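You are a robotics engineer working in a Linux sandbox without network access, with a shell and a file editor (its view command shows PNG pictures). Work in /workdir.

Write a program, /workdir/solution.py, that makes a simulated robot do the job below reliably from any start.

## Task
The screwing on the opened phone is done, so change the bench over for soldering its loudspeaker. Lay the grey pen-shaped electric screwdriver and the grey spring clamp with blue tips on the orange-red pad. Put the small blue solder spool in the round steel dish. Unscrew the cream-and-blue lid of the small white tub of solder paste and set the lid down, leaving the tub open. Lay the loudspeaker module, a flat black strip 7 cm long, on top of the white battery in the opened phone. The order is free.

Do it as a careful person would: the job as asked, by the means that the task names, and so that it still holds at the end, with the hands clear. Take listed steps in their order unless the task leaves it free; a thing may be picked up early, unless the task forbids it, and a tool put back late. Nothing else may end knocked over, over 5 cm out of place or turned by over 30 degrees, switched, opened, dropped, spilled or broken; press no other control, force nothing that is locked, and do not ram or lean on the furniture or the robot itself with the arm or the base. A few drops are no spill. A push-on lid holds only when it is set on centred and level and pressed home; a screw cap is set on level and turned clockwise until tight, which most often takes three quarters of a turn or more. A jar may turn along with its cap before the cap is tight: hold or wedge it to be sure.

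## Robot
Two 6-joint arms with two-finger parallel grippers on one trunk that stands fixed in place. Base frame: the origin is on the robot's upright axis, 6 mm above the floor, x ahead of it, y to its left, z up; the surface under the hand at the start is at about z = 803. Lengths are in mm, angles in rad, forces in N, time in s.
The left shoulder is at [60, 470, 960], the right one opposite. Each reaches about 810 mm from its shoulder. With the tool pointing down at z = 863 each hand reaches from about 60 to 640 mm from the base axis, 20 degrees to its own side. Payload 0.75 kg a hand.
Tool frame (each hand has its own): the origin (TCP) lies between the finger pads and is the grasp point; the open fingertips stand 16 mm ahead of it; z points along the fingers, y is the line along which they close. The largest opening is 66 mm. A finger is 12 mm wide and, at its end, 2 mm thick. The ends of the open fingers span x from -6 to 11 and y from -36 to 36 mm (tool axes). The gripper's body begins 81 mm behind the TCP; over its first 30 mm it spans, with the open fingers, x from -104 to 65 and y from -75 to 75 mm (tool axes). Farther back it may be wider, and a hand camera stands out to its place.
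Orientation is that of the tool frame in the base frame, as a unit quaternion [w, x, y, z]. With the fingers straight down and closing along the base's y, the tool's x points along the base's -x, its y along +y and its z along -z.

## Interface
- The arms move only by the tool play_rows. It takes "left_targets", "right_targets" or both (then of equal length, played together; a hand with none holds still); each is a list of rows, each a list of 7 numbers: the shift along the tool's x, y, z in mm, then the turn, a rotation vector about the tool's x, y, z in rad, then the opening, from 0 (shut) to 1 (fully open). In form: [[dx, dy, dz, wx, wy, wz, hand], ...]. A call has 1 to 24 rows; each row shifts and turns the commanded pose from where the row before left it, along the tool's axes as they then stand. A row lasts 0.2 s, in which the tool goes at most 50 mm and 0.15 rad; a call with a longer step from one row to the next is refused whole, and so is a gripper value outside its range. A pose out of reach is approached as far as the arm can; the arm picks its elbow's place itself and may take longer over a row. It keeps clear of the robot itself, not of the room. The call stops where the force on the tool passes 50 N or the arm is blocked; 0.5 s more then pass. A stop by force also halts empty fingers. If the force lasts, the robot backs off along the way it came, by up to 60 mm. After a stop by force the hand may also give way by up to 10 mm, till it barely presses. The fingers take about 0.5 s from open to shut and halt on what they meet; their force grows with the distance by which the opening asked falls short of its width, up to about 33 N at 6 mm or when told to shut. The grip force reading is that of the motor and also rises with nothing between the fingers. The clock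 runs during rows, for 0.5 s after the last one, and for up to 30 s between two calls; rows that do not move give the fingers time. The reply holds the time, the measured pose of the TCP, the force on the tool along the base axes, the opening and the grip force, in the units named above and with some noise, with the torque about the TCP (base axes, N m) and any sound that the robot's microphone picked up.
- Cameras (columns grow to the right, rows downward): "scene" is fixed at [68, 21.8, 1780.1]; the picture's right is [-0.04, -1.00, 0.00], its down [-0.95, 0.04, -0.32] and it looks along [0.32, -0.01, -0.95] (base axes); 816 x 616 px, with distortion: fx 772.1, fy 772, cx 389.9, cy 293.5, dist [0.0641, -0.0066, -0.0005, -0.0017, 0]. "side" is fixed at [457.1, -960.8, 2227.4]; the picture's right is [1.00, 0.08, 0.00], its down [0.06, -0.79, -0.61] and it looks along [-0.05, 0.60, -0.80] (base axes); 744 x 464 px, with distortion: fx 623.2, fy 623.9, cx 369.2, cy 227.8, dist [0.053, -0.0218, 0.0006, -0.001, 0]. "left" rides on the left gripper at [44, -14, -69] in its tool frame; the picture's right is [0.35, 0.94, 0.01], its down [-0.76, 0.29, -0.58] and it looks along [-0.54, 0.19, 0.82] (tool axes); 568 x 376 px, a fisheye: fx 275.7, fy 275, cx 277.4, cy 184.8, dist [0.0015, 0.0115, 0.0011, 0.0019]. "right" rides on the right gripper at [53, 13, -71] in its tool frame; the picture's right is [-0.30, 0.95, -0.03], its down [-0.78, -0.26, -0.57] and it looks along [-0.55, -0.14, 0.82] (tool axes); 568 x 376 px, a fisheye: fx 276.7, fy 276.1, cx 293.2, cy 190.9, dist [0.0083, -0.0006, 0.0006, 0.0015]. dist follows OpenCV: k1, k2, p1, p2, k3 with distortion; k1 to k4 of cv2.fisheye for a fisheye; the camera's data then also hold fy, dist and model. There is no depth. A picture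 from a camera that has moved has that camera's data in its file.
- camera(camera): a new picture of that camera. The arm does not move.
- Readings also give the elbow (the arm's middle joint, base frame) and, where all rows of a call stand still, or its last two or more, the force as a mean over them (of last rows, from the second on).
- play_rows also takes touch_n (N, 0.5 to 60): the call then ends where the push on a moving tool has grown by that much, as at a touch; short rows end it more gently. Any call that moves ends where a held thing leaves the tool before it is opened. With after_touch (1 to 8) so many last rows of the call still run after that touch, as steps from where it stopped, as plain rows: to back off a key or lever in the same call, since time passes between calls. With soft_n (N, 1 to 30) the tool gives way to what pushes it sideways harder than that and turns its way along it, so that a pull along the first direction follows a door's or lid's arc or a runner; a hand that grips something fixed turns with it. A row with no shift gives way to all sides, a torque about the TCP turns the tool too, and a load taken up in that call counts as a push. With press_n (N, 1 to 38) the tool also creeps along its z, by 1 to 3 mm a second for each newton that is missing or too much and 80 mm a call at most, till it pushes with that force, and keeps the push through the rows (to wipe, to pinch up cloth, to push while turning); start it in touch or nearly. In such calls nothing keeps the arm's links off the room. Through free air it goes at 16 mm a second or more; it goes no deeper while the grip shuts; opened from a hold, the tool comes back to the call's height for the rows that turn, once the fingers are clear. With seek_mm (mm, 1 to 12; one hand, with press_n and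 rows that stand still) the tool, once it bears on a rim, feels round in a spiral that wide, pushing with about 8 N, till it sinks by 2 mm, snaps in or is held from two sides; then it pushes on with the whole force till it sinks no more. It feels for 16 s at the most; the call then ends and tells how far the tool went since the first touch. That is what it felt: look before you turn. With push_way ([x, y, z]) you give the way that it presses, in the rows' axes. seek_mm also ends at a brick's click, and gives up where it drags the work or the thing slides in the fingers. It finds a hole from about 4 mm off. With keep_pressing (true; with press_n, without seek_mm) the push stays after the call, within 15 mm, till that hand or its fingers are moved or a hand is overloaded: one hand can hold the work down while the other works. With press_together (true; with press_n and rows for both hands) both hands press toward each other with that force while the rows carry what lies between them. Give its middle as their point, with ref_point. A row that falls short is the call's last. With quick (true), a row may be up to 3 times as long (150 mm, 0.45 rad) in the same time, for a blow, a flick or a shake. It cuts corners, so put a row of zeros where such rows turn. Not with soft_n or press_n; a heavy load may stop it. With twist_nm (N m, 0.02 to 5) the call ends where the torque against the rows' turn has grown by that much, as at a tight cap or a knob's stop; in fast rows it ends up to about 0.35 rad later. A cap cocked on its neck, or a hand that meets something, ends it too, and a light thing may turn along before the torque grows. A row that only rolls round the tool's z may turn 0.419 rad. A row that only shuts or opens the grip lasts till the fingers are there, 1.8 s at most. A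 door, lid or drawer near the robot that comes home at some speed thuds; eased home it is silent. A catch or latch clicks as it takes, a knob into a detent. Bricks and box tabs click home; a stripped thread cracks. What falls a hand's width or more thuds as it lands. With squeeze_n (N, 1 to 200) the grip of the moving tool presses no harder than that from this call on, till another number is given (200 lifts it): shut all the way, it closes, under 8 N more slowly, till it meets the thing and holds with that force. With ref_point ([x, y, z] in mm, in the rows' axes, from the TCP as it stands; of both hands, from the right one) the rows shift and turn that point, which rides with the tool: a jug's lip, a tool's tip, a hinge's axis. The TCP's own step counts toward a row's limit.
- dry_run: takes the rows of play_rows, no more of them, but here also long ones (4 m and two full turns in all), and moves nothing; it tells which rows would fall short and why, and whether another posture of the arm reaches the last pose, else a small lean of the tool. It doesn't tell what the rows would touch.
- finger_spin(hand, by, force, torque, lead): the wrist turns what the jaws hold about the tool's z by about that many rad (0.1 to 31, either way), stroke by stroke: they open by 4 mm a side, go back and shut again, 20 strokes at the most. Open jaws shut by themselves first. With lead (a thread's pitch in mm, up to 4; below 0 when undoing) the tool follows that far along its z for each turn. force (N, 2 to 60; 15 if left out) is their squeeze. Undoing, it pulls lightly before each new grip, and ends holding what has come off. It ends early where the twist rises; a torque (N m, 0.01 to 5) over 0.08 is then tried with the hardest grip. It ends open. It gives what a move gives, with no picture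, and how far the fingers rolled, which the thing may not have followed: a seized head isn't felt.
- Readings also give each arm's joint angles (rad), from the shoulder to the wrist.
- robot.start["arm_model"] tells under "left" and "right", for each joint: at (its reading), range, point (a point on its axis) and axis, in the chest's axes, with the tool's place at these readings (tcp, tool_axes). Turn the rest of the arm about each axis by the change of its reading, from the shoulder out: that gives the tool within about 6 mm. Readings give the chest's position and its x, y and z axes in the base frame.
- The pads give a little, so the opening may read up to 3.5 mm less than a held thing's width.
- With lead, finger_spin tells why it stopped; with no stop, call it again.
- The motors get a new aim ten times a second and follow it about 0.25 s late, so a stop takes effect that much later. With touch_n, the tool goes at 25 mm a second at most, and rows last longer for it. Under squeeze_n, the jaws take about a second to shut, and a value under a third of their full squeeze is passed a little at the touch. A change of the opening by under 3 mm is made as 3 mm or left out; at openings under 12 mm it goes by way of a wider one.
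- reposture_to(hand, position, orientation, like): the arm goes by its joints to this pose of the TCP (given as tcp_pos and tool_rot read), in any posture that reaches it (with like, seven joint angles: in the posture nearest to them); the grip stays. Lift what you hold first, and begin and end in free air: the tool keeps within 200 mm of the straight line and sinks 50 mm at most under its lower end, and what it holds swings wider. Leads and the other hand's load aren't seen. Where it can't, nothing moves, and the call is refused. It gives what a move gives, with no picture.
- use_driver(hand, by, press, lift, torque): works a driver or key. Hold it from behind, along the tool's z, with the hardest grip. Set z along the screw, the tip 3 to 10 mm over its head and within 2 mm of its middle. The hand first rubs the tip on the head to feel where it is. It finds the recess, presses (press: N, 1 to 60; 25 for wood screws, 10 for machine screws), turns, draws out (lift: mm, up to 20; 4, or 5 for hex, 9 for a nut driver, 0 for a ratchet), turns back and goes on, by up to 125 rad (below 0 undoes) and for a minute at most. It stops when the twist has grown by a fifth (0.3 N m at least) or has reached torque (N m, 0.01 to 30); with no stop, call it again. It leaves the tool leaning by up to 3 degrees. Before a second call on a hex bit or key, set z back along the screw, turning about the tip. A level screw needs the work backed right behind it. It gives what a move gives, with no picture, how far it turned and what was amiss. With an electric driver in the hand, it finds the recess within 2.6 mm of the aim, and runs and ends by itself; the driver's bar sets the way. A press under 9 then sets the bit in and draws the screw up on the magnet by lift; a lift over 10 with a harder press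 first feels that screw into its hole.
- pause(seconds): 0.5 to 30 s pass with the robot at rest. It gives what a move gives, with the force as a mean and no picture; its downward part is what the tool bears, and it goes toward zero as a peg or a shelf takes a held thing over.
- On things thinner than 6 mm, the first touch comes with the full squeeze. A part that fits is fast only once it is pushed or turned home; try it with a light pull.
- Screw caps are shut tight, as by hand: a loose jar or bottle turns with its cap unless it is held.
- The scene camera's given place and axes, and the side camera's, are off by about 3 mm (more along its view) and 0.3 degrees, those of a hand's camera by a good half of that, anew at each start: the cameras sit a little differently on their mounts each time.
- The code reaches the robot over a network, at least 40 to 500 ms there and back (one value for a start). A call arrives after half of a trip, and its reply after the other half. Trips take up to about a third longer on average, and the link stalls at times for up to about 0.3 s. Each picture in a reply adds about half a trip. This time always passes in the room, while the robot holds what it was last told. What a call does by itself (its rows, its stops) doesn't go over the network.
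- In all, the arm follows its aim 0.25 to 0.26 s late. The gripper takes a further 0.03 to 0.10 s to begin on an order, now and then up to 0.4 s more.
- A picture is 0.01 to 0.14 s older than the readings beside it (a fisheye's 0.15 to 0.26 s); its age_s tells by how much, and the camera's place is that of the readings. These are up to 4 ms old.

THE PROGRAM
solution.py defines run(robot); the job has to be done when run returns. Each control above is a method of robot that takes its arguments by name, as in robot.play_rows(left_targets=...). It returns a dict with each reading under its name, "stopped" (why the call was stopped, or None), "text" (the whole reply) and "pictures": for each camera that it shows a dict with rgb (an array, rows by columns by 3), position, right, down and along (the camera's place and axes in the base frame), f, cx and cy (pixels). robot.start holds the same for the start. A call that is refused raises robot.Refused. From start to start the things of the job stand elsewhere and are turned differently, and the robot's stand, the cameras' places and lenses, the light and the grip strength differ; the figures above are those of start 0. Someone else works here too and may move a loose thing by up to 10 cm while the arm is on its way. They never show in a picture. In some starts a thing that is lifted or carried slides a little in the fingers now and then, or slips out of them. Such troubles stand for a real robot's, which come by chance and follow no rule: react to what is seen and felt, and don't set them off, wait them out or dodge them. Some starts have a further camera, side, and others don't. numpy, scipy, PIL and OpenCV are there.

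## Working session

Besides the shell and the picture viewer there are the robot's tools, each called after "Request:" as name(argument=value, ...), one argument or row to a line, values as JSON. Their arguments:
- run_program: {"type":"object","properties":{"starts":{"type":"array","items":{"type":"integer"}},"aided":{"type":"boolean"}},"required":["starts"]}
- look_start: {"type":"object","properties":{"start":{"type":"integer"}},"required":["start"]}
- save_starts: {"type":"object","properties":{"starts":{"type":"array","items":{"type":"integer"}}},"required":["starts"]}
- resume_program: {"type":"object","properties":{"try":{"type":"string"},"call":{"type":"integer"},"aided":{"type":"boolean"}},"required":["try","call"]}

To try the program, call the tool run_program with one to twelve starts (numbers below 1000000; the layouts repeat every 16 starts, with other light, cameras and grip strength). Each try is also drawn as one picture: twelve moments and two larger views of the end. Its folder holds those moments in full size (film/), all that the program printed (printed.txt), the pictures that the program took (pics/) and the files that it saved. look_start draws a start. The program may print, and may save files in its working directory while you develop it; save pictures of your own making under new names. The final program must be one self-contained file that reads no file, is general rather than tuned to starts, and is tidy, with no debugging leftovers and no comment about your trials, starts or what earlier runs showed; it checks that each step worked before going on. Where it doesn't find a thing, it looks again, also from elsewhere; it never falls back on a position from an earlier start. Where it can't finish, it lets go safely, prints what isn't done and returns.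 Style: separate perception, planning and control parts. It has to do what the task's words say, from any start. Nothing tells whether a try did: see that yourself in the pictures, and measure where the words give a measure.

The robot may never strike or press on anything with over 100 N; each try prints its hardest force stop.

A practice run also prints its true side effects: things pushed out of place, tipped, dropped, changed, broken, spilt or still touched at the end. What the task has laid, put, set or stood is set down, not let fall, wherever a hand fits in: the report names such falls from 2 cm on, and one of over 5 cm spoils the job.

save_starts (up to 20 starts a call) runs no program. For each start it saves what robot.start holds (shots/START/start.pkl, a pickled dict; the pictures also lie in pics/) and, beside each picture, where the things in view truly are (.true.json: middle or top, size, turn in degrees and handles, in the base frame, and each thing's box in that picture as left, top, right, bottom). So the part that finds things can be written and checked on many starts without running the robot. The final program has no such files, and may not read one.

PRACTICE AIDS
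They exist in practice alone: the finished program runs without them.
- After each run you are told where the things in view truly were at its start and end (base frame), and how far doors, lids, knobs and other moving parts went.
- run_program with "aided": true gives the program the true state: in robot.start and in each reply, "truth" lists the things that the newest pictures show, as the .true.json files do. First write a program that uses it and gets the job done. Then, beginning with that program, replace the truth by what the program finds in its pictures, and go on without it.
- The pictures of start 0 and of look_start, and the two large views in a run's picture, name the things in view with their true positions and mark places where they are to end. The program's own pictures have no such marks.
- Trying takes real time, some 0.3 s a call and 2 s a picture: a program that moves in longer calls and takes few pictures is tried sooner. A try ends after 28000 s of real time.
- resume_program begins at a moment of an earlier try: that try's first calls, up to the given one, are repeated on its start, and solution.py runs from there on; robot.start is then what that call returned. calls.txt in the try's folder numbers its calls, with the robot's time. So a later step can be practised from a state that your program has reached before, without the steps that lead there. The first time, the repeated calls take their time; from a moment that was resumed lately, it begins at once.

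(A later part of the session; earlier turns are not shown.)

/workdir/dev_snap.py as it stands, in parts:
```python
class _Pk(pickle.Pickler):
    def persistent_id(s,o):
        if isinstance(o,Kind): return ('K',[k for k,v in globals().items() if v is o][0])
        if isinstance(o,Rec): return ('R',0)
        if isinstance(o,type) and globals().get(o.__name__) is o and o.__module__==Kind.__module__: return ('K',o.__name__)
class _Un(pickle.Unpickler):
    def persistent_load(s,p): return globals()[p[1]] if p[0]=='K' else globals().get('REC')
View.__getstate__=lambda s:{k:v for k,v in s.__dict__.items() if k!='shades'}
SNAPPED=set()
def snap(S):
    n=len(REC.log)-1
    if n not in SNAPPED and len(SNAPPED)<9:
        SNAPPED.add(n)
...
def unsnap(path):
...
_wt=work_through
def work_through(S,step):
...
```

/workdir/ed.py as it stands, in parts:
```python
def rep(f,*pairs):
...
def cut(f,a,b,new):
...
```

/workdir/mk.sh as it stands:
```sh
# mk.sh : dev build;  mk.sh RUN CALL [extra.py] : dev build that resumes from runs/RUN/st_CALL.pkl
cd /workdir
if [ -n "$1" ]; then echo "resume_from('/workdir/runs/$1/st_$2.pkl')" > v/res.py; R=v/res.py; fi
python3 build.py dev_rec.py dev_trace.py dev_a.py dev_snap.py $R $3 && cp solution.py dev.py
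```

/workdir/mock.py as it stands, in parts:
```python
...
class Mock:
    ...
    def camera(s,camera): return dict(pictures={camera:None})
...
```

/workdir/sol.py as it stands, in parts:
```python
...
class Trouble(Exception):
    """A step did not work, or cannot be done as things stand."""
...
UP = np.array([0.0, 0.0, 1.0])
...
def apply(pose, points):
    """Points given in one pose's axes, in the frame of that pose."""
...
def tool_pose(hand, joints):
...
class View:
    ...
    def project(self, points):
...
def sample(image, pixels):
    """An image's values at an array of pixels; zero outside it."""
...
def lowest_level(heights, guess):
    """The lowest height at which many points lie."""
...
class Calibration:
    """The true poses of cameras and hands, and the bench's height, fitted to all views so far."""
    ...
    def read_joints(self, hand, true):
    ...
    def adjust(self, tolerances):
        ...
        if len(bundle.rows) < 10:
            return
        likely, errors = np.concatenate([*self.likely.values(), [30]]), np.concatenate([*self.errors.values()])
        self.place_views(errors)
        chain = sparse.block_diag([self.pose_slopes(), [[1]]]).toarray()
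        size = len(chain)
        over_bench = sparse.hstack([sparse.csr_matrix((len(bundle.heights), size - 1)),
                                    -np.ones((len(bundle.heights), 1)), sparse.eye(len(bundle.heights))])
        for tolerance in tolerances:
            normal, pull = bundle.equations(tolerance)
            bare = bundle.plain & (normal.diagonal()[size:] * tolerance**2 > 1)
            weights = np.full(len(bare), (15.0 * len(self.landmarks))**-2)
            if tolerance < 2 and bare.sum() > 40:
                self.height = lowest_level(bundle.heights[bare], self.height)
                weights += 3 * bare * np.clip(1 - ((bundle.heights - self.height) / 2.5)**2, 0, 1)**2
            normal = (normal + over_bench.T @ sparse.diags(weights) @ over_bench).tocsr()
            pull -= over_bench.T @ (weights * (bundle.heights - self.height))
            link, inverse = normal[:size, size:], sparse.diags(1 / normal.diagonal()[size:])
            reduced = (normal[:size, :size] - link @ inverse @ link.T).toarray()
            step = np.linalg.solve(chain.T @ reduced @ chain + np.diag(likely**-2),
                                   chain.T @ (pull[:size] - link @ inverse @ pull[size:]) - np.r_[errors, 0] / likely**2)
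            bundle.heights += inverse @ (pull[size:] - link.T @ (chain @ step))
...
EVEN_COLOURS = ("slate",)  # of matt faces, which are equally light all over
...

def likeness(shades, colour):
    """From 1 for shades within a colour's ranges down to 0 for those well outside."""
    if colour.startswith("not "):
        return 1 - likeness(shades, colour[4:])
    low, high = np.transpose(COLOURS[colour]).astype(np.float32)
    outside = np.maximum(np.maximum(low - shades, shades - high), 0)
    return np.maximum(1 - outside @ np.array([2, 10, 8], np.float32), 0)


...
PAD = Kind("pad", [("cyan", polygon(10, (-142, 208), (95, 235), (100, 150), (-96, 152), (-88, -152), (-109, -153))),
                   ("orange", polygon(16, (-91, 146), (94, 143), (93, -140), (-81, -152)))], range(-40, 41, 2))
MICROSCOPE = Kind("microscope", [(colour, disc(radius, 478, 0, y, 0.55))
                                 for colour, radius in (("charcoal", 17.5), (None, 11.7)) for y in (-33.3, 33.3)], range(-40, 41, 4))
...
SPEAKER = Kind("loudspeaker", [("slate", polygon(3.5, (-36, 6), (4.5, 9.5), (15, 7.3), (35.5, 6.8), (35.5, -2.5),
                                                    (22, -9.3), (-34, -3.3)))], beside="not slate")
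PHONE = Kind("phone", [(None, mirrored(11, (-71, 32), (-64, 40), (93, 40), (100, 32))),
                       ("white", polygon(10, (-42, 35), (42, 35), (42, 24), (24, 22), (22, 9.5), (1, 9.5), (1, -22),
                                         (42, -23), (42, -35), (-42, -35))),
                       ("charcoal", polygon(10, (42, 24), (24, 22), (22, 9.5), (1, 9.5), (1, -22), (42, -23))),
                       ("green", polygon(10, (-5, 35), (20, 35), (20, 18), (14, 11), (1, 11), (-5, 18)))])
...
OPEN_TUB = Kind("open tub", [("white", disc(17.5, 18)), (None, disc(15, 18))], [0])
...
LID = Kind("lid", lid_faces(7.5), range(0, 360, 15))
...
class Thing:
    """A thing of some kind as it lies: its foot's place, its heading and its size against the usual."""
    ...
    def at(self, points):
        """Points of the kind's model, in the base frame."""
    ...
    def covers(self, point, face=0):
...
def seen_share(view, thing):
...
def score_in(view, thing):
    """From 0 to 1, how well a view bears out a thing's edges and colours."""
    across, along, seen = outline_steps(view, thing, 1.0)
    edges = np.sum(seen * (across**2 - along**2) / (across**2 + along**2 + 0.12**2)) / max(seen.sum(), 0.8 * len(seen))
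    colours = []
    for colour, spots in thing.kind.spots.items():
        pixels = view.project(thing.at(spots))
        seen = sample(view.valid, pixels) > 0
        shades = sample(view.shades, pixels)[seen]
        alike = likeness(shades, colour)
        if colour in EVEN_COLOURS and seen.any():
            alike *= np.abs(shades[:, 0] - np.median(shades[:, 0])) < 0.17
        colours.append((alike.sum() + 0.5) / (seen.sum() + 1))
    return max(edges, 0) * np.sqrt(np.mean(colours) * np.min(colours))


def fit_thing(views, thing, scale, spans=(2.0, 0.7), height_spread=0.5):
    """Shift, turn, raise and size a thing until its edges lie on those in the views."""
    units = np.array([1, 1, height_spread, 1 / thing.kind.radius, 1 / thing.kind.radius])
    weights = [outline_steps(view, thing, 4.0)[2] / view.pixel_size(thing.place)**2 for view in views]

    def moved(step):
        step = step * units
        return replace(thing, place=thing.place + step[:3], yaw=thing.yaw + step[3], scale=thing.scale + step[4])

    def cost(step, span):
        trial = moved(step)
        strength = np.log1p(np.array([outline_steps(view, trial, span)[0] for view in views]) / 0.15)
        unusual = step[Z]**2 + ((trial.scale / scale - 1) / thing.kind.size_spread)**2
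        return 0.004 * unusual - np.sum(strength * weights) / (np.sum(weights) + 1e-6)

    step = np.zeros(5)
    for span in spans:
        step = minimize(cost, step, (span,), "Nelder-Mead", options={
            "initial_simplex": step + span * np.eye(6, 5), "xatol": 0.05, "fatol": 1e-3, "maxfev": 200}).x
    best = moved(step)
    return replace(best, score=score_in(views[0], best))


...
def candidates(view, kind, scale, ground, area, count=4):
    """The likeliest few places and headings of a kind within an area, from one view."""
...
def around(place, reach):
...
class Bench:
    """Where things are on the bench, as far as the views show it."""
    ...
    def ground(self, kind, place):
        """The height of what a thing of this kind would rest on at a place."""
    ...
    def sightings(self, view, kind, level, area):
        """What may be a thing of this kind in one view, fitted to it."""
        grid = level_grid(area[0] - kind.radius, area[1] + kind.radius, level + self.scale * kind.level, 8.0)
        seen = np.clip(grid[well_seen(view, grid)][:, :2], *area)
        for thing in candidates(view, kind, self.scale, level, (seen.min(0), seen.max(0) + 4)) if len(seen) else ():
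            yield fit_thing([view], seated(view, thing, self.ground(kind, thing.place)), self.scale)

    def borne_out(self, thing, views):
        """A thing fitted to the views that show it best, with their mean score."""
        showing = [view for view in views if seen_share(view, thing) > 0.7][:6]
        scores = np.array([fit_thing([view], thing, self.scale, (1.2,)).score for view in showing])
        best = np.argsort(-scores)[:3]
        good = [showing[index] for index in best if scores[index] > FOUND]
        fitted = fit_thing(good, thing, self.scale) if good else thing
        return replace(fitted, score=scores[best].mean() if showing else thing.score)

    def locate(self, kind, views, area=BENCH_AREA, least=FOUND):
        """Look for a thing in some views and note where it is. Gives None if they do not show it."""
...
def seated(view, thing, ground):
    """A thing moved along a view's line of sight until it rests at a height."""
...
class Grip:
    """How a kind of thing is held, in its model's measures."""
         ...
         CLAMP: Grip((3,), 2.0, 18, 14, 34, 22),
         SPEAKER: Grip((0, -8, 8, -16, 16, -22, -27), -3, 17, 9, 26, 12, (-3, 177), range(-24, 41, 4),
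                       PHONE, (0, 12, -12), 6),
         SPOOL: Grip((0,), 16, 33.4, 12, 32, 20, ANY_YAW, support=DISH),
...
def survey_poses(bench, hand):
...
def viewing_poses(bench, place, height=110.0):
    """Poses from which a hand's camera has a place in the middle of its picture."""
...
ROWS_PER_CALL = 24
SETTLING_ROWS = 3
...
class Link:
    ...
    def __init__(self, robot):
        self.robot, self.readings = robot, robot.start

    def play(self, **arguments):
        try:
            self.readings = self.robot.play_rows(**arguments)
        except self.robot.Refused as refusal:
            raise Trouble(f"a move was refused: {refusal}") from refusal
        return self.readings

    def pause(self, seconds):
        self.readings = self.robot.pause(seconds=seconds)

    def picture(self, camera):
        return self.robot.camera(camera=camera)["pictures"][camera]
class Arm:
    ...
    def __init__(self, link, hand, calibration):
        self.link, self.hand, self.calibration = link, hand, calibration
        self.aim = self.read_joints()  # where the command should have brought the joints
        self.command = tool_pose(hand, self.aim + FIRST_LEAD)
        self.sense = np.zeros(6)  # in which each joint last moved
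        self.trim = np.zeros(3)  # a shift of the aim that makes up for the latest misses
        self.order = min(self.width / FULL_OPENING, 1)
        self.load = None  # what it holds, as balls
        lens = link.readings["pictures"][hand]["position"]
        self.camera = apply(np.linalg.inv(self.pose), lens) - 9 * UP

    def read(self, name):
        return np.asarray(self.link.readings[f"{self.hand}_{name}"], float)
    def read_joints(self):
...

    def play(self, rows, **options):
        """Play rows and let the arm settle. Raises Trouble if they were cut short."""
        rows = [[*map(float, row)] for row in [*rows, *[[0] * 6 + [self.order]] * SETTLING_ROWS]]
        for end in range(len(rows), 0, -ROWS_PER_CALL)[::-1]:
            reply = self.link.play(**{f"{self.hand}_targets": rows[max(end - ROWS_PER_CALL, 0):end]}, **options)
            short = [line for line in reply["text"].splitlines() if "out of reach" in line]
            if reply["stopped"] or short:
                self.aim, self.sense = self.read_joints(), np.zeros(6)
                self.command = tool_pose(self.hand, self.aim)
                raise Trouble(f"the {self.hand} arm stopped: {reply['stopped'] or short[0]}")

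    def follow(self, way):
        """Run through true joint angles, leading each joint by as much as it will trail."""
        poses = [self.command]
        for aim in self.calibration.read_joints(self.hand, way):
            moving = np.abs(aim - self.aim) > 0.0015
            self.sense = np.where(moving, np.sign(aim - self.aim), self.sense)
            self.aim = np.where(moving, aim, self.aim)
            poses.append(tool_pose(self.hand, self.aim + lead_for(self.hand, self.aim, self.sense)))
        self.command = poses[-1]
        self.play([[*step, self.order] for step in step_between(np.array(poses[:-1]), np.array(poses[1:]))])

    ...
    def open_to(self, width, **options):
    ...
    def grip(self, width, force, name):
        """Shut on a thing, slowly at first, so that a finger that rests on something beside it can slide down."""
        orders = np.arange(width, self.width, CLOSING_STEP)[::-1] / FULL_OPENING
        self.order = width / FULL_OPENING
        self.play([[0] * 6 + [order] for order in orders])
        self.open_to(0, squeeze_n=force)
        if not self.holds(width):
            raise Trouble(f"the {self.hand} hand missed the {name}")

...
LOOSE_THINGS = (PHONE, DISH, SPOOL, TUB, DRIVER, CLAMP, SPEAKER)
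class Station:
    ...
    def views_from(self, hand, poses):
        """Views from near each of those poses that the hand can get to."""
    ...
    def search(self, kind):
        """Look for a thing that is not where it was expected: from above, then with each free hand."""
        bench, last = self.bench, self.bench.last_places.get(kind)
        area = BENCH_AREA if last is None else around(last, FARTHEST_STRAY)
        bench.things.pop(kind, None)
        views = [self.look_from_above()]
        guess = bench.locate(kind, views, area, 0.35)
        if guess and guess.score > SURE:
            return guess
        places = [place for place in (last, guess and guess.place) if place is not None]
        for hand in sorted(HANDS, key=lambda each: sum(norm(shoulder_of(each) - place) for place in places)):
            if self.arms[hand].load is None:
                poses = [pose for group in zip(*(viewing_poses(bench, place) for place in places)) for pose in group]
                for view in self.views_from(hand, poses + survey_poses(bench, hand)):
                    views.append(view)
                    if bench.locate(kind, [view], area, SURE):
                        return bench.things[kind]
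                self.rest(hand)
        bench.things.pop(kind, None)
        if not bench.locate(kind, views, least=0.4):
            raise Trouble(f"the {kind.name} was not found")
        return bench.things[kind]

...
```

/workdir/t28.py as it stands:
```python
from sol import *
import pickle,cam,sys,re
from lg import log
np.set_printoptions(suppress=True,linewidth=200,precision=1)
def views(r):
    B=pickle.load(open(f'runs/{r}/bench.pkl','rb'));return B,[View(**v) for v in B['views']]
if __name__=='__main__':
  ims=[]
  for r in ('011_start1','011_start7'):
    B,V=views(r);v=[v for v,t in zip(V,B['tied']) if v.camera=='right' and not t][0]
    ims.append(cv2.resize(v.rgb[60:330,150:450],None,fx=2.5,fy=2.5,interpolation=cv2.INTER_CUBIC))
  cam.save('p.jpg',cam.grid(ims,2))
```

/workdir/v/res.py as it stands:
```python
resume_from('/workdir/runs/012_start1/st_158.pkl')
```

```bash
cd /workdir && export OMP_NUM_THREADS=1 OPENBLAS_NUM_THREADS=1 && cat ed.py t16.py && python3 - <<'E'
from ed import *
rep('c','''        for tolerance in tolerances:
            normal, pull''','''        former_height = self.height
        for tolerance in tolerances:
            normal, pull''',
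'''            weights = np.full(len(bare), (15.0 * len(self.landmarks))**-2)
''','''            weights = (15.0 * len(self.landmarks))**-2 / np.hypot(1, (bundle.heights - self.height) / 60)
''','lowest_level(bundle.heights[bare], self.height)','lowest_level(bundle.heights[bare], former_height)')
rep('g','''        self.robot, self.readings = robot, robot.start
''','''        self.robot, self.readings, self.arms = robot, robot.start, []
''','''    def play(self, **arguments):
        try:
            self.readings = self.robot.play_rows(**arguments)
        except self.robot.Refused as refusal:
            raise Trouble(f"a move was refused: {refusal}") from refusal
        return self.readings
''','''    def play(self, **arguments):
        """Play rows. Raises Trouble if they are cut short, which leaves both arms commanded to where they are."""
        try:
            self.readings = self.robot.play_rows(**arguments)
        except self.robot.Refused as refusal:
            raise Trouble(f"a move was refused: {refusal}") from refusal
        if self.readings["stopped"] or "out of reach" in self.readings["text"]:
            for arm in self.arms:
                arm.note_stop()
            raise Trouble(self.readings["stopped"] or "a pose was out of reach")
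''','''        self.camera = apply(np.linalg.inv(self.pose), lens) - 9 * UP
''','''        self.camera = apply(np.linalg.inv(self.pose), lens) - 9 * UP
        link.arms.append(self)
''','''        self.play([[0] * 6 + [order] for order in orders])
        self.open_to(0, squeeze_n=force)
''','''        with suppress(Trouble):  # a thing that is only just touched may count as lost
            self.play([[0] * 6 + [order] for order in orders])
        with suppress(Trouble):
            self.open_to(0, squeeze_n=force)
''')
cut('g','    def play(self, rows, **options):','    def follow(','''    def note_stop(self):
        self.aim, self.sense = self.read_joints(), np.zeros(6)
        self.command = tool_pose(self.hand, self.aim)

    def play(self, rows, **options):
        """Play rows and let the arm settle."""
        rows = [[*map(float, row)] for row in [*rows, *[[0] * 6 + [self.order]] * SETTLING_ROWS]]
        for end in range(len(rows), 0, -ROWS_PER_CALL)[::-1]:
            self.link.play(**{f"{self.hand}_targets": rows[max(end - ROWS_PER_CALL, 0):end]}, **options)

''')
rep('f','''Grip((0, -8, 8, -16, 16, -22, -27), -3, 17, 9, 26, 12, (-3, 177), range(-24, 41, 4),
                       PHONE, (0, 12, -12), 6)''','''Grip((0, 8, -8, 16, -14, -18, -22, -27), -3, 17, 9, 26, 12, (-1, 179), (0, 2, -2, 4, -4),
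                       PHONE, (0, 10, -10), 6)''')
rep('d','''    colours = []
    for colour, spots in thing.kind.spots.items():
        pixels = view.project(thing.at(spots))
        seen = sample(view.valid, pixels) > 0
        shades = sample(view.shades, pixels)[seen]
        alike = likeness(shades, colour)
        if colour in EVEN_COLOURS and seen.any():
            alike *= np.abs(shades[:, 0] - np.median(shades[:, 0])) < 0.17
        colours.append((alike.sum() + 0.5) / (seen.sum() + 1))
''','''    colours, lightness = [], None
    for colour, spots in thing.kind.spots.items():
        pixels = view.project(thing.at(spots))
        shades = sample(view.shades, pixels)[sample(view.valid, pixels) > 0]
        if colour in EVEN_COLOURS and len(shades):
            lightness = np.median(shades[:, 0])
        colours.append((likeness(shades, colour, lightness).sum() + 0.5) / (len(shades) + 1))
''','''def likeness(shades, colour):
    """From 1 for shades within a colour's ranges down to 0 for those well outside."""
    if colour.startswith("not "):
        return 1 - likeness(shades, colour[4:])
''','''def likeness(shades, colour, lightness=None):
    """From 1 for shades within a colour's ranges down to 0 for those well outside, or not of a given lightness."""
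    if colour.startswith("not "):
        return 1 - likeness(shades, colour[4:], lightness)
    if lightness is not None:
        return likeness(shades, colour) * (np.abs(shades[..., 0] - lightness) < 0.17)
''')
rep('dd','''        for thing in candidates(view, kind, self.scale, level, (seen.min(0), seen.max(0) + 4)) if len(seen) else ():
            yield fit_thing([view], seated(view, thing, self.ground(kind, thing.place)), self.scale)
''','''        for thing in candidates(view, kind, self.scale, level, (seen.min(0), seen.max(0) + 4)) if len(seen) else ():
            yield self.fit([view], seated(view, thing, self.ground(kind, thing.place)))
        known = self.things.get(kind)
        if known and seen_share(view, known) > 0.7:
            yield self.fit([view], replace(known, place=np.r_[known.place[:2], self.ground(kind, known.place)]))

    def fit(self, views, thing, spans=(2.0, 0.7)):
        """A thing fitted to views. The loudspeaker's score allows for what of it is lost on the battery's dark patch."""
        thing, phone = fit_thing(views, thing, self.scale, spans), self.things.get(PHONE)
        if thing.kind is SPEAKER and phone:
            thing.score /= max(np.mean([not phone.covers(point, 2) for point in thing.at(SPEAKER.edges[::4])]), 0.6)
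        return thing
''','fit_thing([view], thing, self.scale, (1.2,))','self.fit([view], thing, (1.2,))','fit_thing(good, thing, self.scale)','self.fit(good, thing)')
rep('d','def fit_thing(views, thing, scale, spans=(2.0, 0.7), height_spread=0.5):','def fit_thing(views, thing, scale, spans):','[1, 1, height_spread, 1','[1, 1, 0.5, 1')
E
sh mk.sh; cat > t34.py <<'E'
from t28 import *
KN={k.name:k for k in (PAD,MICROSCOPE,*LOOSE_THINGS,LID,OPEN_TUB)}
def bench_of(r):
    B,V=views(r);b=Bench.__new__(Bench);C=b.calibration=Calibration();C.height=B['height'];C.views=V;C.mounts=B['mounts'];C.landmarks={v:0 for v,t in zip(V,B['tied']) if t}
    b.things={KN[n]:Thing(KN[n],*t) for n,t in B['things'].items()};b.last_places={};return b,V
if __name__=='__main__':
  for r,p,y in (('012_start7',[327.6,20,718],104),('012_start15',[275.4,-9.8,760],102)):
    b,V=bench_of(r);o=''
    for i,v in enumerate(V[:42]):
        t=b.things[SPEAKER]=Thing(SPEAKER,np.array(p)+[1.5,-1,0],np.radians(y+2),b.scale)
        if seen_share(v,t)>.7: s=b.locate(SPEAKER,[v],around(t.place,14),.1);o+=f' {i}{v.camera[:2]}:{s.score if s else 0:.2f}'
    print(o)
E
python3 t34.py
```

```text
def rep(f,*pairs):
    import glob
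    f=glob.glob(f'/workdir/src/{f}_*.py')[0] if len(f)<3 else '/workdir/'+f
    s=open(f).read()
    for a,b in zip(pairs[::2],pairs[1::2]):
        assert s.count(a)==1,(s.count(a),a)
        s=s.replace(a,b)
    open(f,'w').write(s)
def cut(f,a,b,new):
    import glob
    f=glob.glob(f'/workdir/src/{f}_*.py')[0];s=open(f).read();assert s.count(a)==1,a;i=s.index(a);j=s.index(b,i) if b else len(s);open(f,'w').write(s[:i]+new+s[j:])
from t11 import *
cv2.setNumThreads(1)
def bench_of(s):
    V=views(s);H=[v for v in V if v.camera in HANDS]
    B=Bench(Calibration(),[v for v in V if v.camera=='scene'][1],H[:2])
    for v in H[2:]: B.add(v)
    v=[v for v in V if v.camera=='scene'][1];v.valid[:]=1;B.find_fixtures([v]);o=''
    for k,n in((PHONE,'phone battery'),(DISH,'parts dish'),(SPOOL,'solder spool'),(TUB,'solder paste tub'),(DRIVER,'electric screwdriver'),(CLAMP,'spring clamp'),(SPEAKER,'loudspeaker module')):
        t0=time.time();t=B.locate(k,B.views[-1:]+B.views[:-1],least=.4);T=cam.truth(s)[n]
        o+=f" {k.name[:5]} {t.score:.2f} {norm((t.place-T.get('centre',T.get('top')))[:2]):.0f} {time.time()-t0:.0f}s" if t else f' {k.name} NONE'
    p=B.things[MICROSCOPE].at([20,-9,0])-cam.truth(s)['red test probe']['centre']
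    print(s,o,p[:2])
    B.last_places={};B.things={k.name:(t.place,t.yaw,t.scale) for k,t in B.things.items()};pickle.dump(B,open(f'v/bench{s}.pkl','wb'))
KINDS={k.name:k for k in list(globals().values()) if isinstance(k,Kind)}
def load(s):
    B=pickle.load(open(f'v/bench{s}.pkl','rb'));B.things={KINDS[n]:Thing(KINDS[n],*a) for n,a in B.things.items()};B.last_places={k:t.place for k,t in B.things.items()};return B
S=(1,2,3,4,5,7,8,9,10,12,14,15)
if __name__=='__main__':
    from multiprocessing import Pool
    with Pool(2) as P: P.map(bench_of,S)
 0sc:0.00 10ri:0.00 12ri:0.00 13sc:0.00 14le:0.00 27le:0.71 28sc:0.81 29le:0.84 30le:0.81 31le:0.96 32le:0.96 33le:0.79 34le:0.76 35le:0.63 36le:0.66 37le:0.67 38le:0.72
 0sc:0.00 10ri:0.00 11ri:0.00 12ri:0.17 13sc:0.00 17ri:0.00 25le:0.16 27le:0.58 28sc:0.78 29ri:0.82 30ri:0.80 31ri:0.86 32ri:0.88 33ri:0.72 34ri:0.67 35ri:1.01 36ri:1.08 37ri:0.71 38ri:0.67 41ri:0.80
```

```bash
cd /workdir && export OMP_NUM_THREADS=1 OPENBLAS_NUM_THREADS=1 && python3 - <<'E'
from ed import *
rep('h','''                poses = [pose for group in zip(*(viewing_poses(bench, place) for place in places)) for pose in group]
                for view in self.views_from(hand, poses + survey_poses(bench, hand)):
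''','''                near = (itertools.islice(self.views_from(hand, viewing_poses(bench, place)), 2) for place in places)
                for view in itertools.chain(*near, self.views_from(hand, survey_poses(bench, hand)[:3])):
''','(last, guess and guess.place)','(guess and guess.place, last)')
E
sh mk.sh; time python3 mock.py; df -h /workdir | tail -1; du -sh runs
```

```text
1: True 0s True 2s True 2s True 2s True 3s 55 637 {'trunk': 13, 'scope': 11, 'last': ('left', -27, -1, 4, 73)}
3: True 0s True 3s True 3s True 4s True 1s 55 652 {'trunk': 67, 'scope': 11, 'last': ('left', -28, -1, 0, 62)}
4: True 0s True 1s True 2s True 1s True 1s 56 628 {'trunk': 57, 'scope': 13, 'last': ('right', -22, -1, 4, 52)}
2: True 0s True 3s True 2s True 2s True 1s 56 647 {'trunk': 16, 'scope': 6, 'last': ('right', -26, -1, 2, 127)}
8: True 1s True 2s True 2s True 1s True 1s 55 630 {'trunk': 21, 'scope': 12, 'last': ('left', -27, -1, 4, 76)}
5: True 1s True 3s True 2s True 1s True 5s 55 612 {'trunk': 33, 'scope': 11, 'last': ('left', -28, -1, 4, 65)}
7: True 1s True 4s True 2s True 3s True 1s 55 656 {'trunk': 11, 'scope': 10, 'last': ('left', -24, 9, 2, 121)}
9: True 1s True 2s True 2s True 2s True 7s 55 672 {'trunk': 22, 'scope': 11, 'last': ('left', -25, -1, 4, 109)}
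14: True 0s True 1s True 2s True 1s True 2s 55 646 {'trunk': 17, 'scope': 11, 'last': ('left', -25, -1, 2, 80)}
10: True 0s True 1s True 2s True 2s True 5s 55 662 {'trunk': 18, 'scope': 12, 'last': ('left', -28, -1, 4, 66)}
12: True 1s True 1s True 2s True 1s True 1s 56 607 {'trunk': 76, 'scope': 14, 'last': ('right', -27, -1, 4, 64)}
15: True 0s True 1s True 2s True 10s True 0s 55 677 {'trunk': 17, 'scope': 7, 'last': ('left', -13, -1, 4, 95)}
/dev/vda        252G  4.0G   78G   5% /
1.9G	runs
real	1m9.882s
user	2m6.473s
sys	0m3.109s
```

Request:
run_program(
  starts=[20,21,22,24,25,27],
  aided=true,
)

```text
start 20: the program ran to its end; ended at 479 s after 187 calls; force stops 0; side effects: none; picture: runs/017_start20/film.png
truly, at the start (base frame, mm): electric screwdriver middle [376.0, -187.0, 807.0], turned -88.0 degrees; heat pad middle [516.0, -127.0, 813.0], turned -96.0 degrees; solder spool middle [357.0, 62.0, 811.0], turned 37.0 degrees; parts dish top [344.0, 256.0, 800.0], turned -89.0 degrees; solder paste tub middle [352.0, 113.0, 806.0], turned -82.0 degrees; loudspeaker module middle [361.0, -4.0, 799.0], turned -6.0 degrees; phone battery middle [324.0, -94.0, 805.0], turned -92.0 degrees; spring clamp middle [302.0, -323.0, 804.0], turned -8.0 degrees; red test probe middle [390.0, -12.0, 1020.0], turned 95.0 degrees; microscope head middle [434.0, -8.0, 1147.0], slid to -0.0 (shut -21.0, open 21.0); tighten button middle [376.0, -183.0, 817.0], slid to -0.0 (shut 0.0, open 1.0); loosen button middle [377.0, -200.0, 817.0], slid to -0.0 (shut 0.0, open 1.0); heat-shrink sleeve middle [451.0, -210.0, 819.0], turned -135.0 degrees; screwdriver bit middle [373.0, -102.0, 808.0], turned to 0.0 degrees (shut 0.0, open 360.0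); padded envelope middle [326.0, -128.0, 799.0], turned -107.0 degrees; opened phone middle [324.0, -108.0, 805.0], turned -92.0 degrees
truly, at the end (base frame, mm): electric screwdriver middle [508.0, -131.0, 824.0], turned -141.0 degrees; heat pad middle [516.0, -127.0, 813.0], turned -96.0 degrees; solder spool middle [330.0, 255.0, 815.0], turned 74.0 degrees; parts dish top [340.0, 256.0, 800.0], turned -91.0 degrees; solder paste tub middle [353.0, 111.0, 806.0], turned -82.0 degrees; loudspeaker module middle [321.0, -96.0, 809.0], turned -84.0 degrees; phone battery middle [323.0, -94.0, 805.0], turned -92.0 degrees; spring clamp middle [550.0, -163.0, 820.0], turned -142.0 degrees; alcohol sprayer middle [288.0, -482.0, 812.0], turned -2.0 degrees; spray trigger middle [270.0, -526.0, 808.0], turned to -0.0 degrees (shut 0.0, open 22.0); cotton bud middle [272.0, -465.0, 799.0], turned -64.0 degrees; white cable middle [378.0, -452.0, 803.0]; long driver bit middle [255.0, -417.0, 799.0], turned -46.0 degrees; yellow toothbrush middle [367.0, -402.0, 803.0], turned -14.0 degrees; needle probe middle [388.0, -370.0, 803.0], turned -10.0 degrees; orange pliers middle [376.0, -582.0, 802.0], turned -10.0 degrees
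truly, parts that move: microscope head slides from -21 (shut) to 21 (open) mm: -0 at the start, -0 to -0 on the way, -0 at the end; tighten button slides from 0 (shut) to 1 (open) mm: -0 at the start, -0 to -0 on the way, -0 at the end; loosen button slides from 0 (shut) to 1 (open) mm: -0 at the start, -0 to -0 on the way, -0 at the end; screwdriver bit turns from 0 (shut) to 360 (open) degrees: 0 at the start, 0 to 0 on the way, 0 at the end; spray trigger turns from 0 (shut) to 22 (open) degrees: -0 at the start, -0 to -0 on the way, -0 at the end; sprung jaw slides from 0 (shut) to 15 (open) mm: -0 at the start, -0 to -0 on the way, -0 at the end; clamp arm turns from 0 (shut) to 26 (open) degrees: -0 at the start, -0 to -0 on the way, -0 at the end; tweezers leg turns from 0 (shut) to 4 (open) degrees: -0 at the start, -0 to -0 on the way, -0 at the end
The bench is changed over.

start 21: the program ran to its end; ended at 554 s after 201 calls; force stops 0; side effects: none; picture: runs/017_start21/film.png
truly, at the start (base frame, mm): electric screwdriver middle [445.0, -96.0, 822.0], turned -78.0 degrees; heat pad middle [574.0, -9.0, 828.0], turned -85.0 degrees; solder spool middle [328.0, 130.0, 826.0], turned -9.0 degrees; parts dish top [332.0, 344.0, 814.0], turned -102.0 degrees; solder paste tub middle [375.0, 194.0, 821.0], turned -98.0 degrees; loudspeaker module middle [396.0, 84.0, 814.0], turned 5.0 degrees; phone battery middle [376.0, -13.0, 820.0], turned -81.0 degrees; spring clamp middle [391.0, -249.0, 818.0], turned 0.0 degrees; red test probe middle [426.0, 81.0, 1038.0], turned 110.0 degrees; microscope head middle [470.0, 94.0, 1167.0], slid to -0.0 (shut -21.0, open 21.0); focus knob middle [552.0, 142.0, 1167.0], turned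 to -0.0 degrees (shut -150.0, open 150.0); opened phone middle [378.0, -26.0, 820.0], turned -81.0 degrees; padded envelope middle [385.0, -46.0, 813.0], turned -96.0 degrees; tub lid middle [375.0, 194.0, 833.0], turned -31.0 degrees; screwdriver bit middle [427.0, -11.0, 823.0], turned to 0.0 degrees (shut 0.0, open 360.0); tighten button middle [445.0, -92.0, 832.0], slid to -0.0 (shut 0.0, open 1.0)
truly, at the end (base frame, mm): electric screwdriver middle [565.0, -19.0, 839.0], turned -130.0 degrees; heat pad middle [574.0, -9.0, 828.0], turned -85.0 degrees; solder spool middle [332.0, 352.0, 830.0], turned 2.0 degrees; parts dish top [335.0, 343.0, 814.0], turned -103.0 degrees; solder paste tub middle [377.0, 194.0, 821.0], turned -99.0 degrees; loudspeaker module middle [374.0, -14.0, 824.0], turned -79.0 degrees; phone battery middle [376.0, -12.0, 820.0], turned -81.0 degrees; spring clamp middle [542.0, -109.0, 837.0], turned 59.0 degrees; spray trigger middle [390.0, -461.0, 824.0], turned to -0.0 degrees (shut 0.0, open 22.0); alcohol sprayer middle [387.0, -414.0, 829.0], turned 24.0 degrees; parts dish middle [335.0, 343.0, 823.0], turned -103.0 degrees; cotton bud middle [395.0, -340.0, 814.0], turned -23.0 degrees; thin rubber ring middle [360.0, -284.0, 813.0], turned -85.0 degrees; orange pliers middle [520.0, -489.0, 816.0], turned 1.0 degrees; pliers arm middle [526.0, -500.0, 817.0], turned to -0.0 degrees (shut 0.0, open 28.0); tub lid middle [373.0, 269.0, 814.0], turned 165.0 degrees
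truly, parts that move: microscope head slides from -21 (shut) to 21 (open) mm: -0 at the start, -0 to -0 on the way, -0 at the end; focus knob turns from -150 (shut) to 150 (open) degrees: -0 at the start, -0 to -0 on the way, -0 at the end; screwdriver bit turns from 0 (shut) to 360 (open) degrees: 0 at the start, 0 to 0 on the way, -0 at the end; tighten button slides from 0 (shut) to 1 (open) mm: -0 at the start, -0 to -0 on the way, -0 at the end; loosen button slides from 0 (shut) to 1 (open) mm: -0 at the start, -0 to -0 on the way, -0 at the end; spray trigger turns from 0 (shut) to 22 (open) degrees: -0 at the start, -0 to -0 on the way, -0 at the end; pliers arm turns from 0 (shut) to 28 (open) degrees: -0 at the start, -0 to -0 on the way, -0 at the end; clamp arm turns from 0 (shut) to 26 (open) degrees: -0 at the start, -0 to -0 on the way, -0 at the end
The bench is changed over.

start 22: the program ran to its end; ended at 506 s after 197 calls; force stops 0; side effects: none; picture: runs/017_start22/film.png
truly, at the start (base frame, mm): electric screwdriver middle [383.0, -176.0, 706.0], turned -89.0 degrees; heat pad middle [508.0, -125.0, 712.0], turned -97.0 degrees; solder spool middle [357.0, 57.0, 709.0], turned 78.0 degrees; parts dish top [376.0, 227.0, 699.0], turned -88.0 degrees; solder paste tub middle [348.0, 104.0, 706.0], turned -110.0 degrees; loudspeaker module middle [373.0, -14.0, 699.0], turned -7.0 degrees; phone battery middle [339.0, -93.0, 704.0], turned -93.0 degrees; spring clamp middle [307.0, -291.0, 703.0], turned -11.0 degrees; red test probe middle [398.0, -22.0, 893.0], turned 89.0 degrees; microscope head middle [438.0, -19.0, 1006.0], slid to -0.0 (shut -19.0, open 19.0); focus knob middle [515.0, 8.0, 1006.0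], turned to -0.0 degrees (shut -150.0, open 150.0); grey test probe middle [490.0, -364.0, 724.0], turned 150.0 degrees; red test lead middle [664.0, -239.0, 828.0]; glue tube middle [545.0, -368.0, 721.0], turned -103.0 degrees; masking tape middle [508.0, -323.0, 706.0], turned -84.0 degrees; glue cap middle [532.0, -424.0, 720.0], turned -103.0 degrees
truly, at the end (base frame, mm): electric screwdriver middle [514.0, -129.0, 720.0], turned -139.0 degrees; heat pad middle [508.0, -125.0, 712.0], turned -97.0 degrees; solder spool middle [368.0, 221.0, 713.0], turned 107.0 degrees; parts dish top [373.0, 225.0, 699.0], turned -89.0 degrees; solder paste tub middle [348.0, 103.0, 706.0], turned -109.0 degrees; loudspeaker module middle [336.0, -96.0, 708.0], turned -90.0 degrees; phone battery middle [338.0, -95.0, 704.0], turned -93.0 degrees; spring clamp middle [480.0, -100.0, 722.0], turned -139.0 degrees; alcohol sprayer middle [289.0, -442.0, 712.0], turned 8.0 degrees; spray trigger middle [280.0, -482.0, 708.0], turned to -0.0 degrees (shut 0.0, open 22.0); orange pliers middle [378.0, -524.0, 701.0], turned -11.0 degrees; pliers arm middle [381.0, -533.0, 701.0], turned to -0.0 degrees (shut 0.0, open 28.0); cotton bud middle [298.0, -375.0, 699.0], turned -34.0 degrees; white cable middle [405.0, -413.0, 702.0]; yellow toothbrush middle [373.0, -364.0, 702.0], turned -15.0 degrees; 9 V battery middle [399.0, -616.0, 720.0], turned -114.0 degrees
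truly, parts that move: microscope head slides from -19 (shut) to 19 (open) mm: -0 at the start, -0 to -0 on the way, -0 at the end; focus knob turns from -150 (shut) to 150 (open) degrees: -0 at the start, -0 to -0 on the way, -0 at the end; tweezers leg turns from 0 (shut) to 4 (open) degrees: -0 at the start, -0 to -0 on the way, -0 at the end; spray trigger turns from 0 (shut) to 22 (open) degrees: -0 at the start, -0 to -0 on the way, -0 at the end; pliers arm turns from 0 (shut) to 28 (open) degrees: -0 at the start, -0 to -0 on the way, -0 at the end; sprung jaw slides from 0 (shut) to 14 (open) mm: -0 at the start, -0 to -0 on the way, -0 at the end; loosen button slides from 0 (shut) to 1 (open) mm: -0 at the start, -0 to -0 on the way, -0 at the end; tighten button slides from 0 (shut) to 1 (open) mm: -0 at the start, -0 to -0 on the way, -0 at the end
The bench is changed over.

start 24: the program ran to its end; ended at 522 s after 208 calls; force stops 0; side effects: none; picture: runs/017_start24/film.png
truly, at the start (base frame, mm): electric screwdriver middle [336.0, -86.0, 804.0], turned -84.0 degrees; heat pad middle [469.0, -18.0, 810.0], turned -92.0 degrees; solder spool middle [273.0, 141.0, 809.0], turned 73.0 degrees; parts dish top [293.0, 355.0, 797.0], turned -92.0 degrees; solder paste tub middle [295.0, 211.0, 803.0], turned -81.0 degrees; loudspeaker module middle [309.0, 92.0, 796.0], turned -2.0 degrees; phone battery middle [278.0, 0.0, 802.0], turned -88.0 degrees; spring clamp middle [262.0, -223.0, 801.0], turned -6.0 degrees; red test probe middle [337.0, 86.0, 1013.0], turned 93.0 degrees; microscope head middle [381.0, 93.0, 1138.0], slid to -0.0 (shut -21.0, open 21.0); focus knob middle [465.0, 131.0, 1138.0], turned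 to -0.0 degrees (shut -150.0, open 150.0); tighten button middle [336.0, -83.0, 814.0], slid to -0.0 (shut 0.0, open 1.0); loosen button middle [338.0, -99.0, 813.0], slid to -0.0 (shut 0.0, open 1.0); opened phone middle [279.0, -13.0, 802.0], turned -88.0 degrees; screwdriver bit middle [327.0, -3.0, 805.0], turned to 0.0 degrees (shut 0.0, open 360.0); padded envelope middle [283.0, -32.0, 795.0], turned -103.0 degrees
truly, at the end (base frame, mm): electric screwdriver middle [461.0, -24.0, 820.0], turned -130.0 degrees; heat pad middle [469.0, -18.0, 810.0], turned -92.0 degrees; solder spool middle [286.0, 349.0, 813.0], turned 102.0 degrees; parts dish top [293.0, 354.0, 797.0], turned -92.0 degrees; solder paste tub middle [296.0, 210.0, 803.0], turned -81.0 degrees; loudspeaker module middle [279.0, 0.0, 806.0], turned 92.0 degrees; phone battery middle [277.0, 2.0, 802.0], turned -88.0 degrees; spring clamp middle [511.0, -46.0, 817.0], turned -130.0 degrees; spray trigger middle [257.0, -426.0, 806.0], turned to -0.0 degrees (shut 0.0, open 22.0); pliers arm middle [368.0, -484.0, 799.0], turned to 0.0 degrees (shut 0.0, open 28.0); orange pliers middle [363.0, -474.0, 798.0], turned -6.0 degrees; alcohol sprayer middle [273.0, -383.0, 811.0], turned 0.0 degrees; 9 V battery middle [386.0, -577.0, 819.0], turned -118.0 degrees; parts dish middle [293.0, 354.0, 805.0], turned -92.0 degrees; long driver bit middle [239.0, -326.0, 796.0], turned -38.0 degrees; cotton bud middle [260.0, -316.0, 796.0], turned -29.0 degrees
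truly, parts that move: microscope head slides from -21 (shut) to 21 (open) mm: -0 at the start, -0 to -0 on the way, -0 at the end; focus knob turns from -150 (shut) to 150 (open) degrees: -0 at the start, -0 to -0 on the way, -0 at the end; tighten button slides from 0 (shut) to 1 (open) mm: -0 at the start, -0 to -0 on the way, -0 at the end; loosen button slides from 0 (shut) to 1 (open) mm: -0 at the start, -0 to -0 on the way, -0 at the end; screwdriver bit turns from 0 (shut) to 360 (open) degrees: 0 at the start, 0 to 0 on the way, -0 at the end; spray trigger turns from 0 (shut) to 22 (open) degrees: -0 at the start, -0 to -0 on the way, -0 at the end; pliers arm turns from 0 (shut) to 28 (open) degrees: 0 at the start, 0 to 0 on the way, 0 at the end; sprung jaw slides from 0 (shut) to 16 (open) mm: -0 at the start, -0 to -0 on the way, -0 at the end
Trying to lay the loudspeaker on the battery: the loudspeaker slipped out of the fingers.
The bench is changed over.

start 25: the program ran to its end; ended at 597 s after 222 calls; force stops 0; side effects: none; picture: runs/017_start25/film.png
truly, at the start (base frame, mm): electric screwdriver middle [430.0, -87.0, 737.0], turned -76.0 degrees; heat pad middle [542.0, -8.0, 742.0], turned -84.0 degrees; solder spool middle [344.0, 109.0, 741.0], turned 122.0 degrees; parts dish top [348.0, 295.0, 730.0], turned -88.0 degrees; solder paste tub middle [363.0, 181.0, 736.0], turned -91.0 degrees; loudspeaker module middle [382.0, 72.0, 730.0], turned 6.0 degrees; phone battery middle [367.0, -15.0, 735.0], turned -80.0 degrees; spring clamp middle [380.0, -226.0, 733.0], turned 4.0 degrees; flat screwdriver middle [441.0, 290.0, 752.0], turned -80.0 degrees; red test probe middle [409.0, 69.0, 928.0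], turned 96.0 degrees; focus knob middle [519.0, 126.0, 1043.0], turned to -0.0 degrees (shut -150.0, open 150.0); red jumper lead middle [491.0, 331.0, 734.0]; sprung jaw middle [446.0, 246.0, 740.0], slid to -0.0 (shut 0.0, open 14.0); board holder middle [472.0, 248.0, 737.0], turned 4.0 degrees; tin lid middle [521.0, 323.0, 730.0], turned -69.0 degrees; blank card middle [437.0, 273.0, 728.0], turned -84.0 degrees
truly, at the end (base frame, mm): electric screwdriver middle [542.0, -9.0, 751.0], turned -131.0 degrees; heat pad middle [542.0, -8.0, 742.0], turned -84.0 degrees; solder spool middle [343.0, 284.0, 745.0], turned 137.0 degrees; parts dish top [347.0, 293.0, 730.0], turned -89.0 degrees; solder paste tub middle [363.0, 180.0, 736.0], turned -91.0 degrees; loudspeaker module middle [369.0, -14.0, 739.0], turned -74.0 degrees; phone battery middle [367.0, -16.0, 735.0], turned -79.0 degrees; spring clamp middle [516.0, -97.0, 750.0], turned 60.0 degrees; spray trigger middle [402.0, -405.0, 739.0], turned to -0.0 degrees (shut 0.0, open 22.0); alcohol sprayer middle [411.0, -364.0, 743.0], turned 8.0 degrees; parts dish middle [347.0, 293.0, 738.0], turned -89.0 degrees; long driver bit middle [372.0, -316.0, 730.0], turned -30.0 degrees; cotton bud middle [390.0, -305.0, 730.0], turned -21.0 degrees; 9 V battery middle [524.0, -516.0, 751.0], turned -119.0 degrees; pliers arm middle [510.0, -443.0, 732.0], turned to -0.0 degrees (shut 0.0, open 28.0); orange pliers middle [504.0, -435.0, 731.0], turned 2.0 degrees
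truly, parts that move: focus knob turns from -150 (shut) to 150 (open) degrees: -0 at the start, -0 to -0 on the way, -0 at the end; sprung jaw slides from 0 (shut) to 14 (open) mm: -0 at the start, -0 to -0 on the way, -0 at the end; microscope head slides from -19 (shut) to 19 (open) mm: -0 at the start, -0 to -0 on the way, -0 at the end; tighten button slides from 0 (shut) to 1 (open) mm: -0 at the start, -0 to -0 on the way, -0 at the end; loosen button slides from 0 (shut) to 1 (open) mm: -0 at the start, -0 to -0 on the way, -0 at the end; spray trigger turns from 0 (shut) to 22 (open) degrees: -0 at the start, -0 to -0 on the way, -0 at the end; pliers arm turns from 0 (shut) to 28 (open) degrees: -0 at the start, -0 to -0 on the way, -0 at the end; clamp arm turns from 0 (shut) to 26 (open) degrees: -0 at the start, -0 to -0 on the way, -0 at the end
The bench is changed over.

start 27: the program ran to its end; ended at 578 s after 228 calls; force stops 0; side effects: paste tub/cap on the floor; paste tub/cap was dropped, not set down; picture: runs/017_start27/film.png
truly, at the start (base frame, mm): electric screwdriver middle [431.0, -121.0, 726.0], turned -82.0 degrees; heat pad middle [550.0, -54.0, 732.0], turned -89.0 degrees; solder spool middle [358.0, 78.0, 731.0], turned 5.0 degrees; parts dish top [370.0, 249.0, 720.0], turned -101.0 degrees; solder paste tub middle [374.0, 150.0, 726.0], turned -89.0 degrees; loudspeaker module middle [399.0, 40.0, 720.0], turned 1.0 degrees; phone battery middle [376.0, -43.0, 725.0], turned -85.0 degrees; spring clamp middle [369.0, -248.0, 724.0], turned -4.0 degrees; red test probe middle [426.0, 35.0, 917.0], turned 114.0 degrees; microscope head middle [465.0, 44.0, 1031.0], slid to -0.0 (shut -19.0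, open 19.0); tub lid middle [374.0, 150.0, 736.0], turned -70.0 degrees; focus knob middle [540.0, 81.0, 1031.0], turned to -0.0 degrees (shut -150.0, open 150.0); wire offcut middle [423.0, 182.0, 719.0], turned -141.0 degrees; flat screwdriver middle [478.0, 251.0, 741.0], turned -86.0 degrees; plastic washer middle [425.0, 133.0, 719.0], turned -77.0 degrees; hex bolt middle [456.0, 150.0, 723.0], turned -81.0 degrees
truly, at the end (base frame, mm): electric screwdriver middle [548.0, -67.0, 741.0], turned -140.0 degrees; heat pad middle [550.0, -54.0, 732.0], turned -89.0 degrees; solder spool middle [366.0, 257.0, 735.0], turned 26.0 degrees; parts dish top [369.0, 250.0, 720.0], turned -101.0 degrees; solder paste tub middle [375.0, 147.0, 726.0], turned -90.0 degrees; loudspeaker module middle [377.0, -44.0, 728.0], turned -40.0 degrees; phone battery middle [375.0, -45.0, 725.0], turned -85.0 degrees; spring clamp middle [536.0, -127.0, 741.0], turned 39.0 degrees; spray trigger middle [371.0, -433.0, 727.0], turned to -0.0 degrees (shut 0.0, open 22.0); alcohol sprayer middle [384.0, -393.0, 731.0], turned 4.0 degrees; long driver bit middle [347.0, -381.0, 719.0], turned -62.0 degrees; cotton bud middle [363.0, -374.0, 720.0], turned -71.0 degrees; pliers arm middle [476.0, -482.0, 722.0], turned to 0.0 degrees (shut 0.0, open 28.0); orange pliers middle [471.0, -473.0, 721.0], turned -4.0 degrees; 9 V battery middle [506.0, -556.0, 741.0], turned -112.0 degrees; white cable middle [466.0, -365.0, 723.0]
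truly, parts that move: microscope head slides from -19 (shut) to 19 (open) mm: -0 at the start, -0 to -0 on the way, -0 at the end; focus knob turns from -150 (shut) to 150 (open) degrees: -0 at the start, -0 to -0 on the way, -0 at the end; loosen button slides from 0 (shut) to 1 (open) mm: -0 at the start, -0 to -0 on the way, -0 at the end; tighten button slides from 0 (shut) to 1 (open) mm: -0 at the start, -0 to -0 on the way, -0 at the end; clamp arm turns from 0 (shut) to 26 (open) degrees: -0 at the start, -0 to -0 on the way, -0 at the end; spray trigger turns from 0 (shut) to 22 (open) degrees: -0 at the start, -0 to -0 on the way, -0 at the end; pliers arm turns from 0 (shut) to 28 (open) degrees: 0 at the start, 0 to 0 on the way, 0 at the end; sprung jaw slides from 0 (shut) to 14 (open) mm: -0 at the start, -0 to -0 on the way, -0 at the end
The bench is changed over.
```

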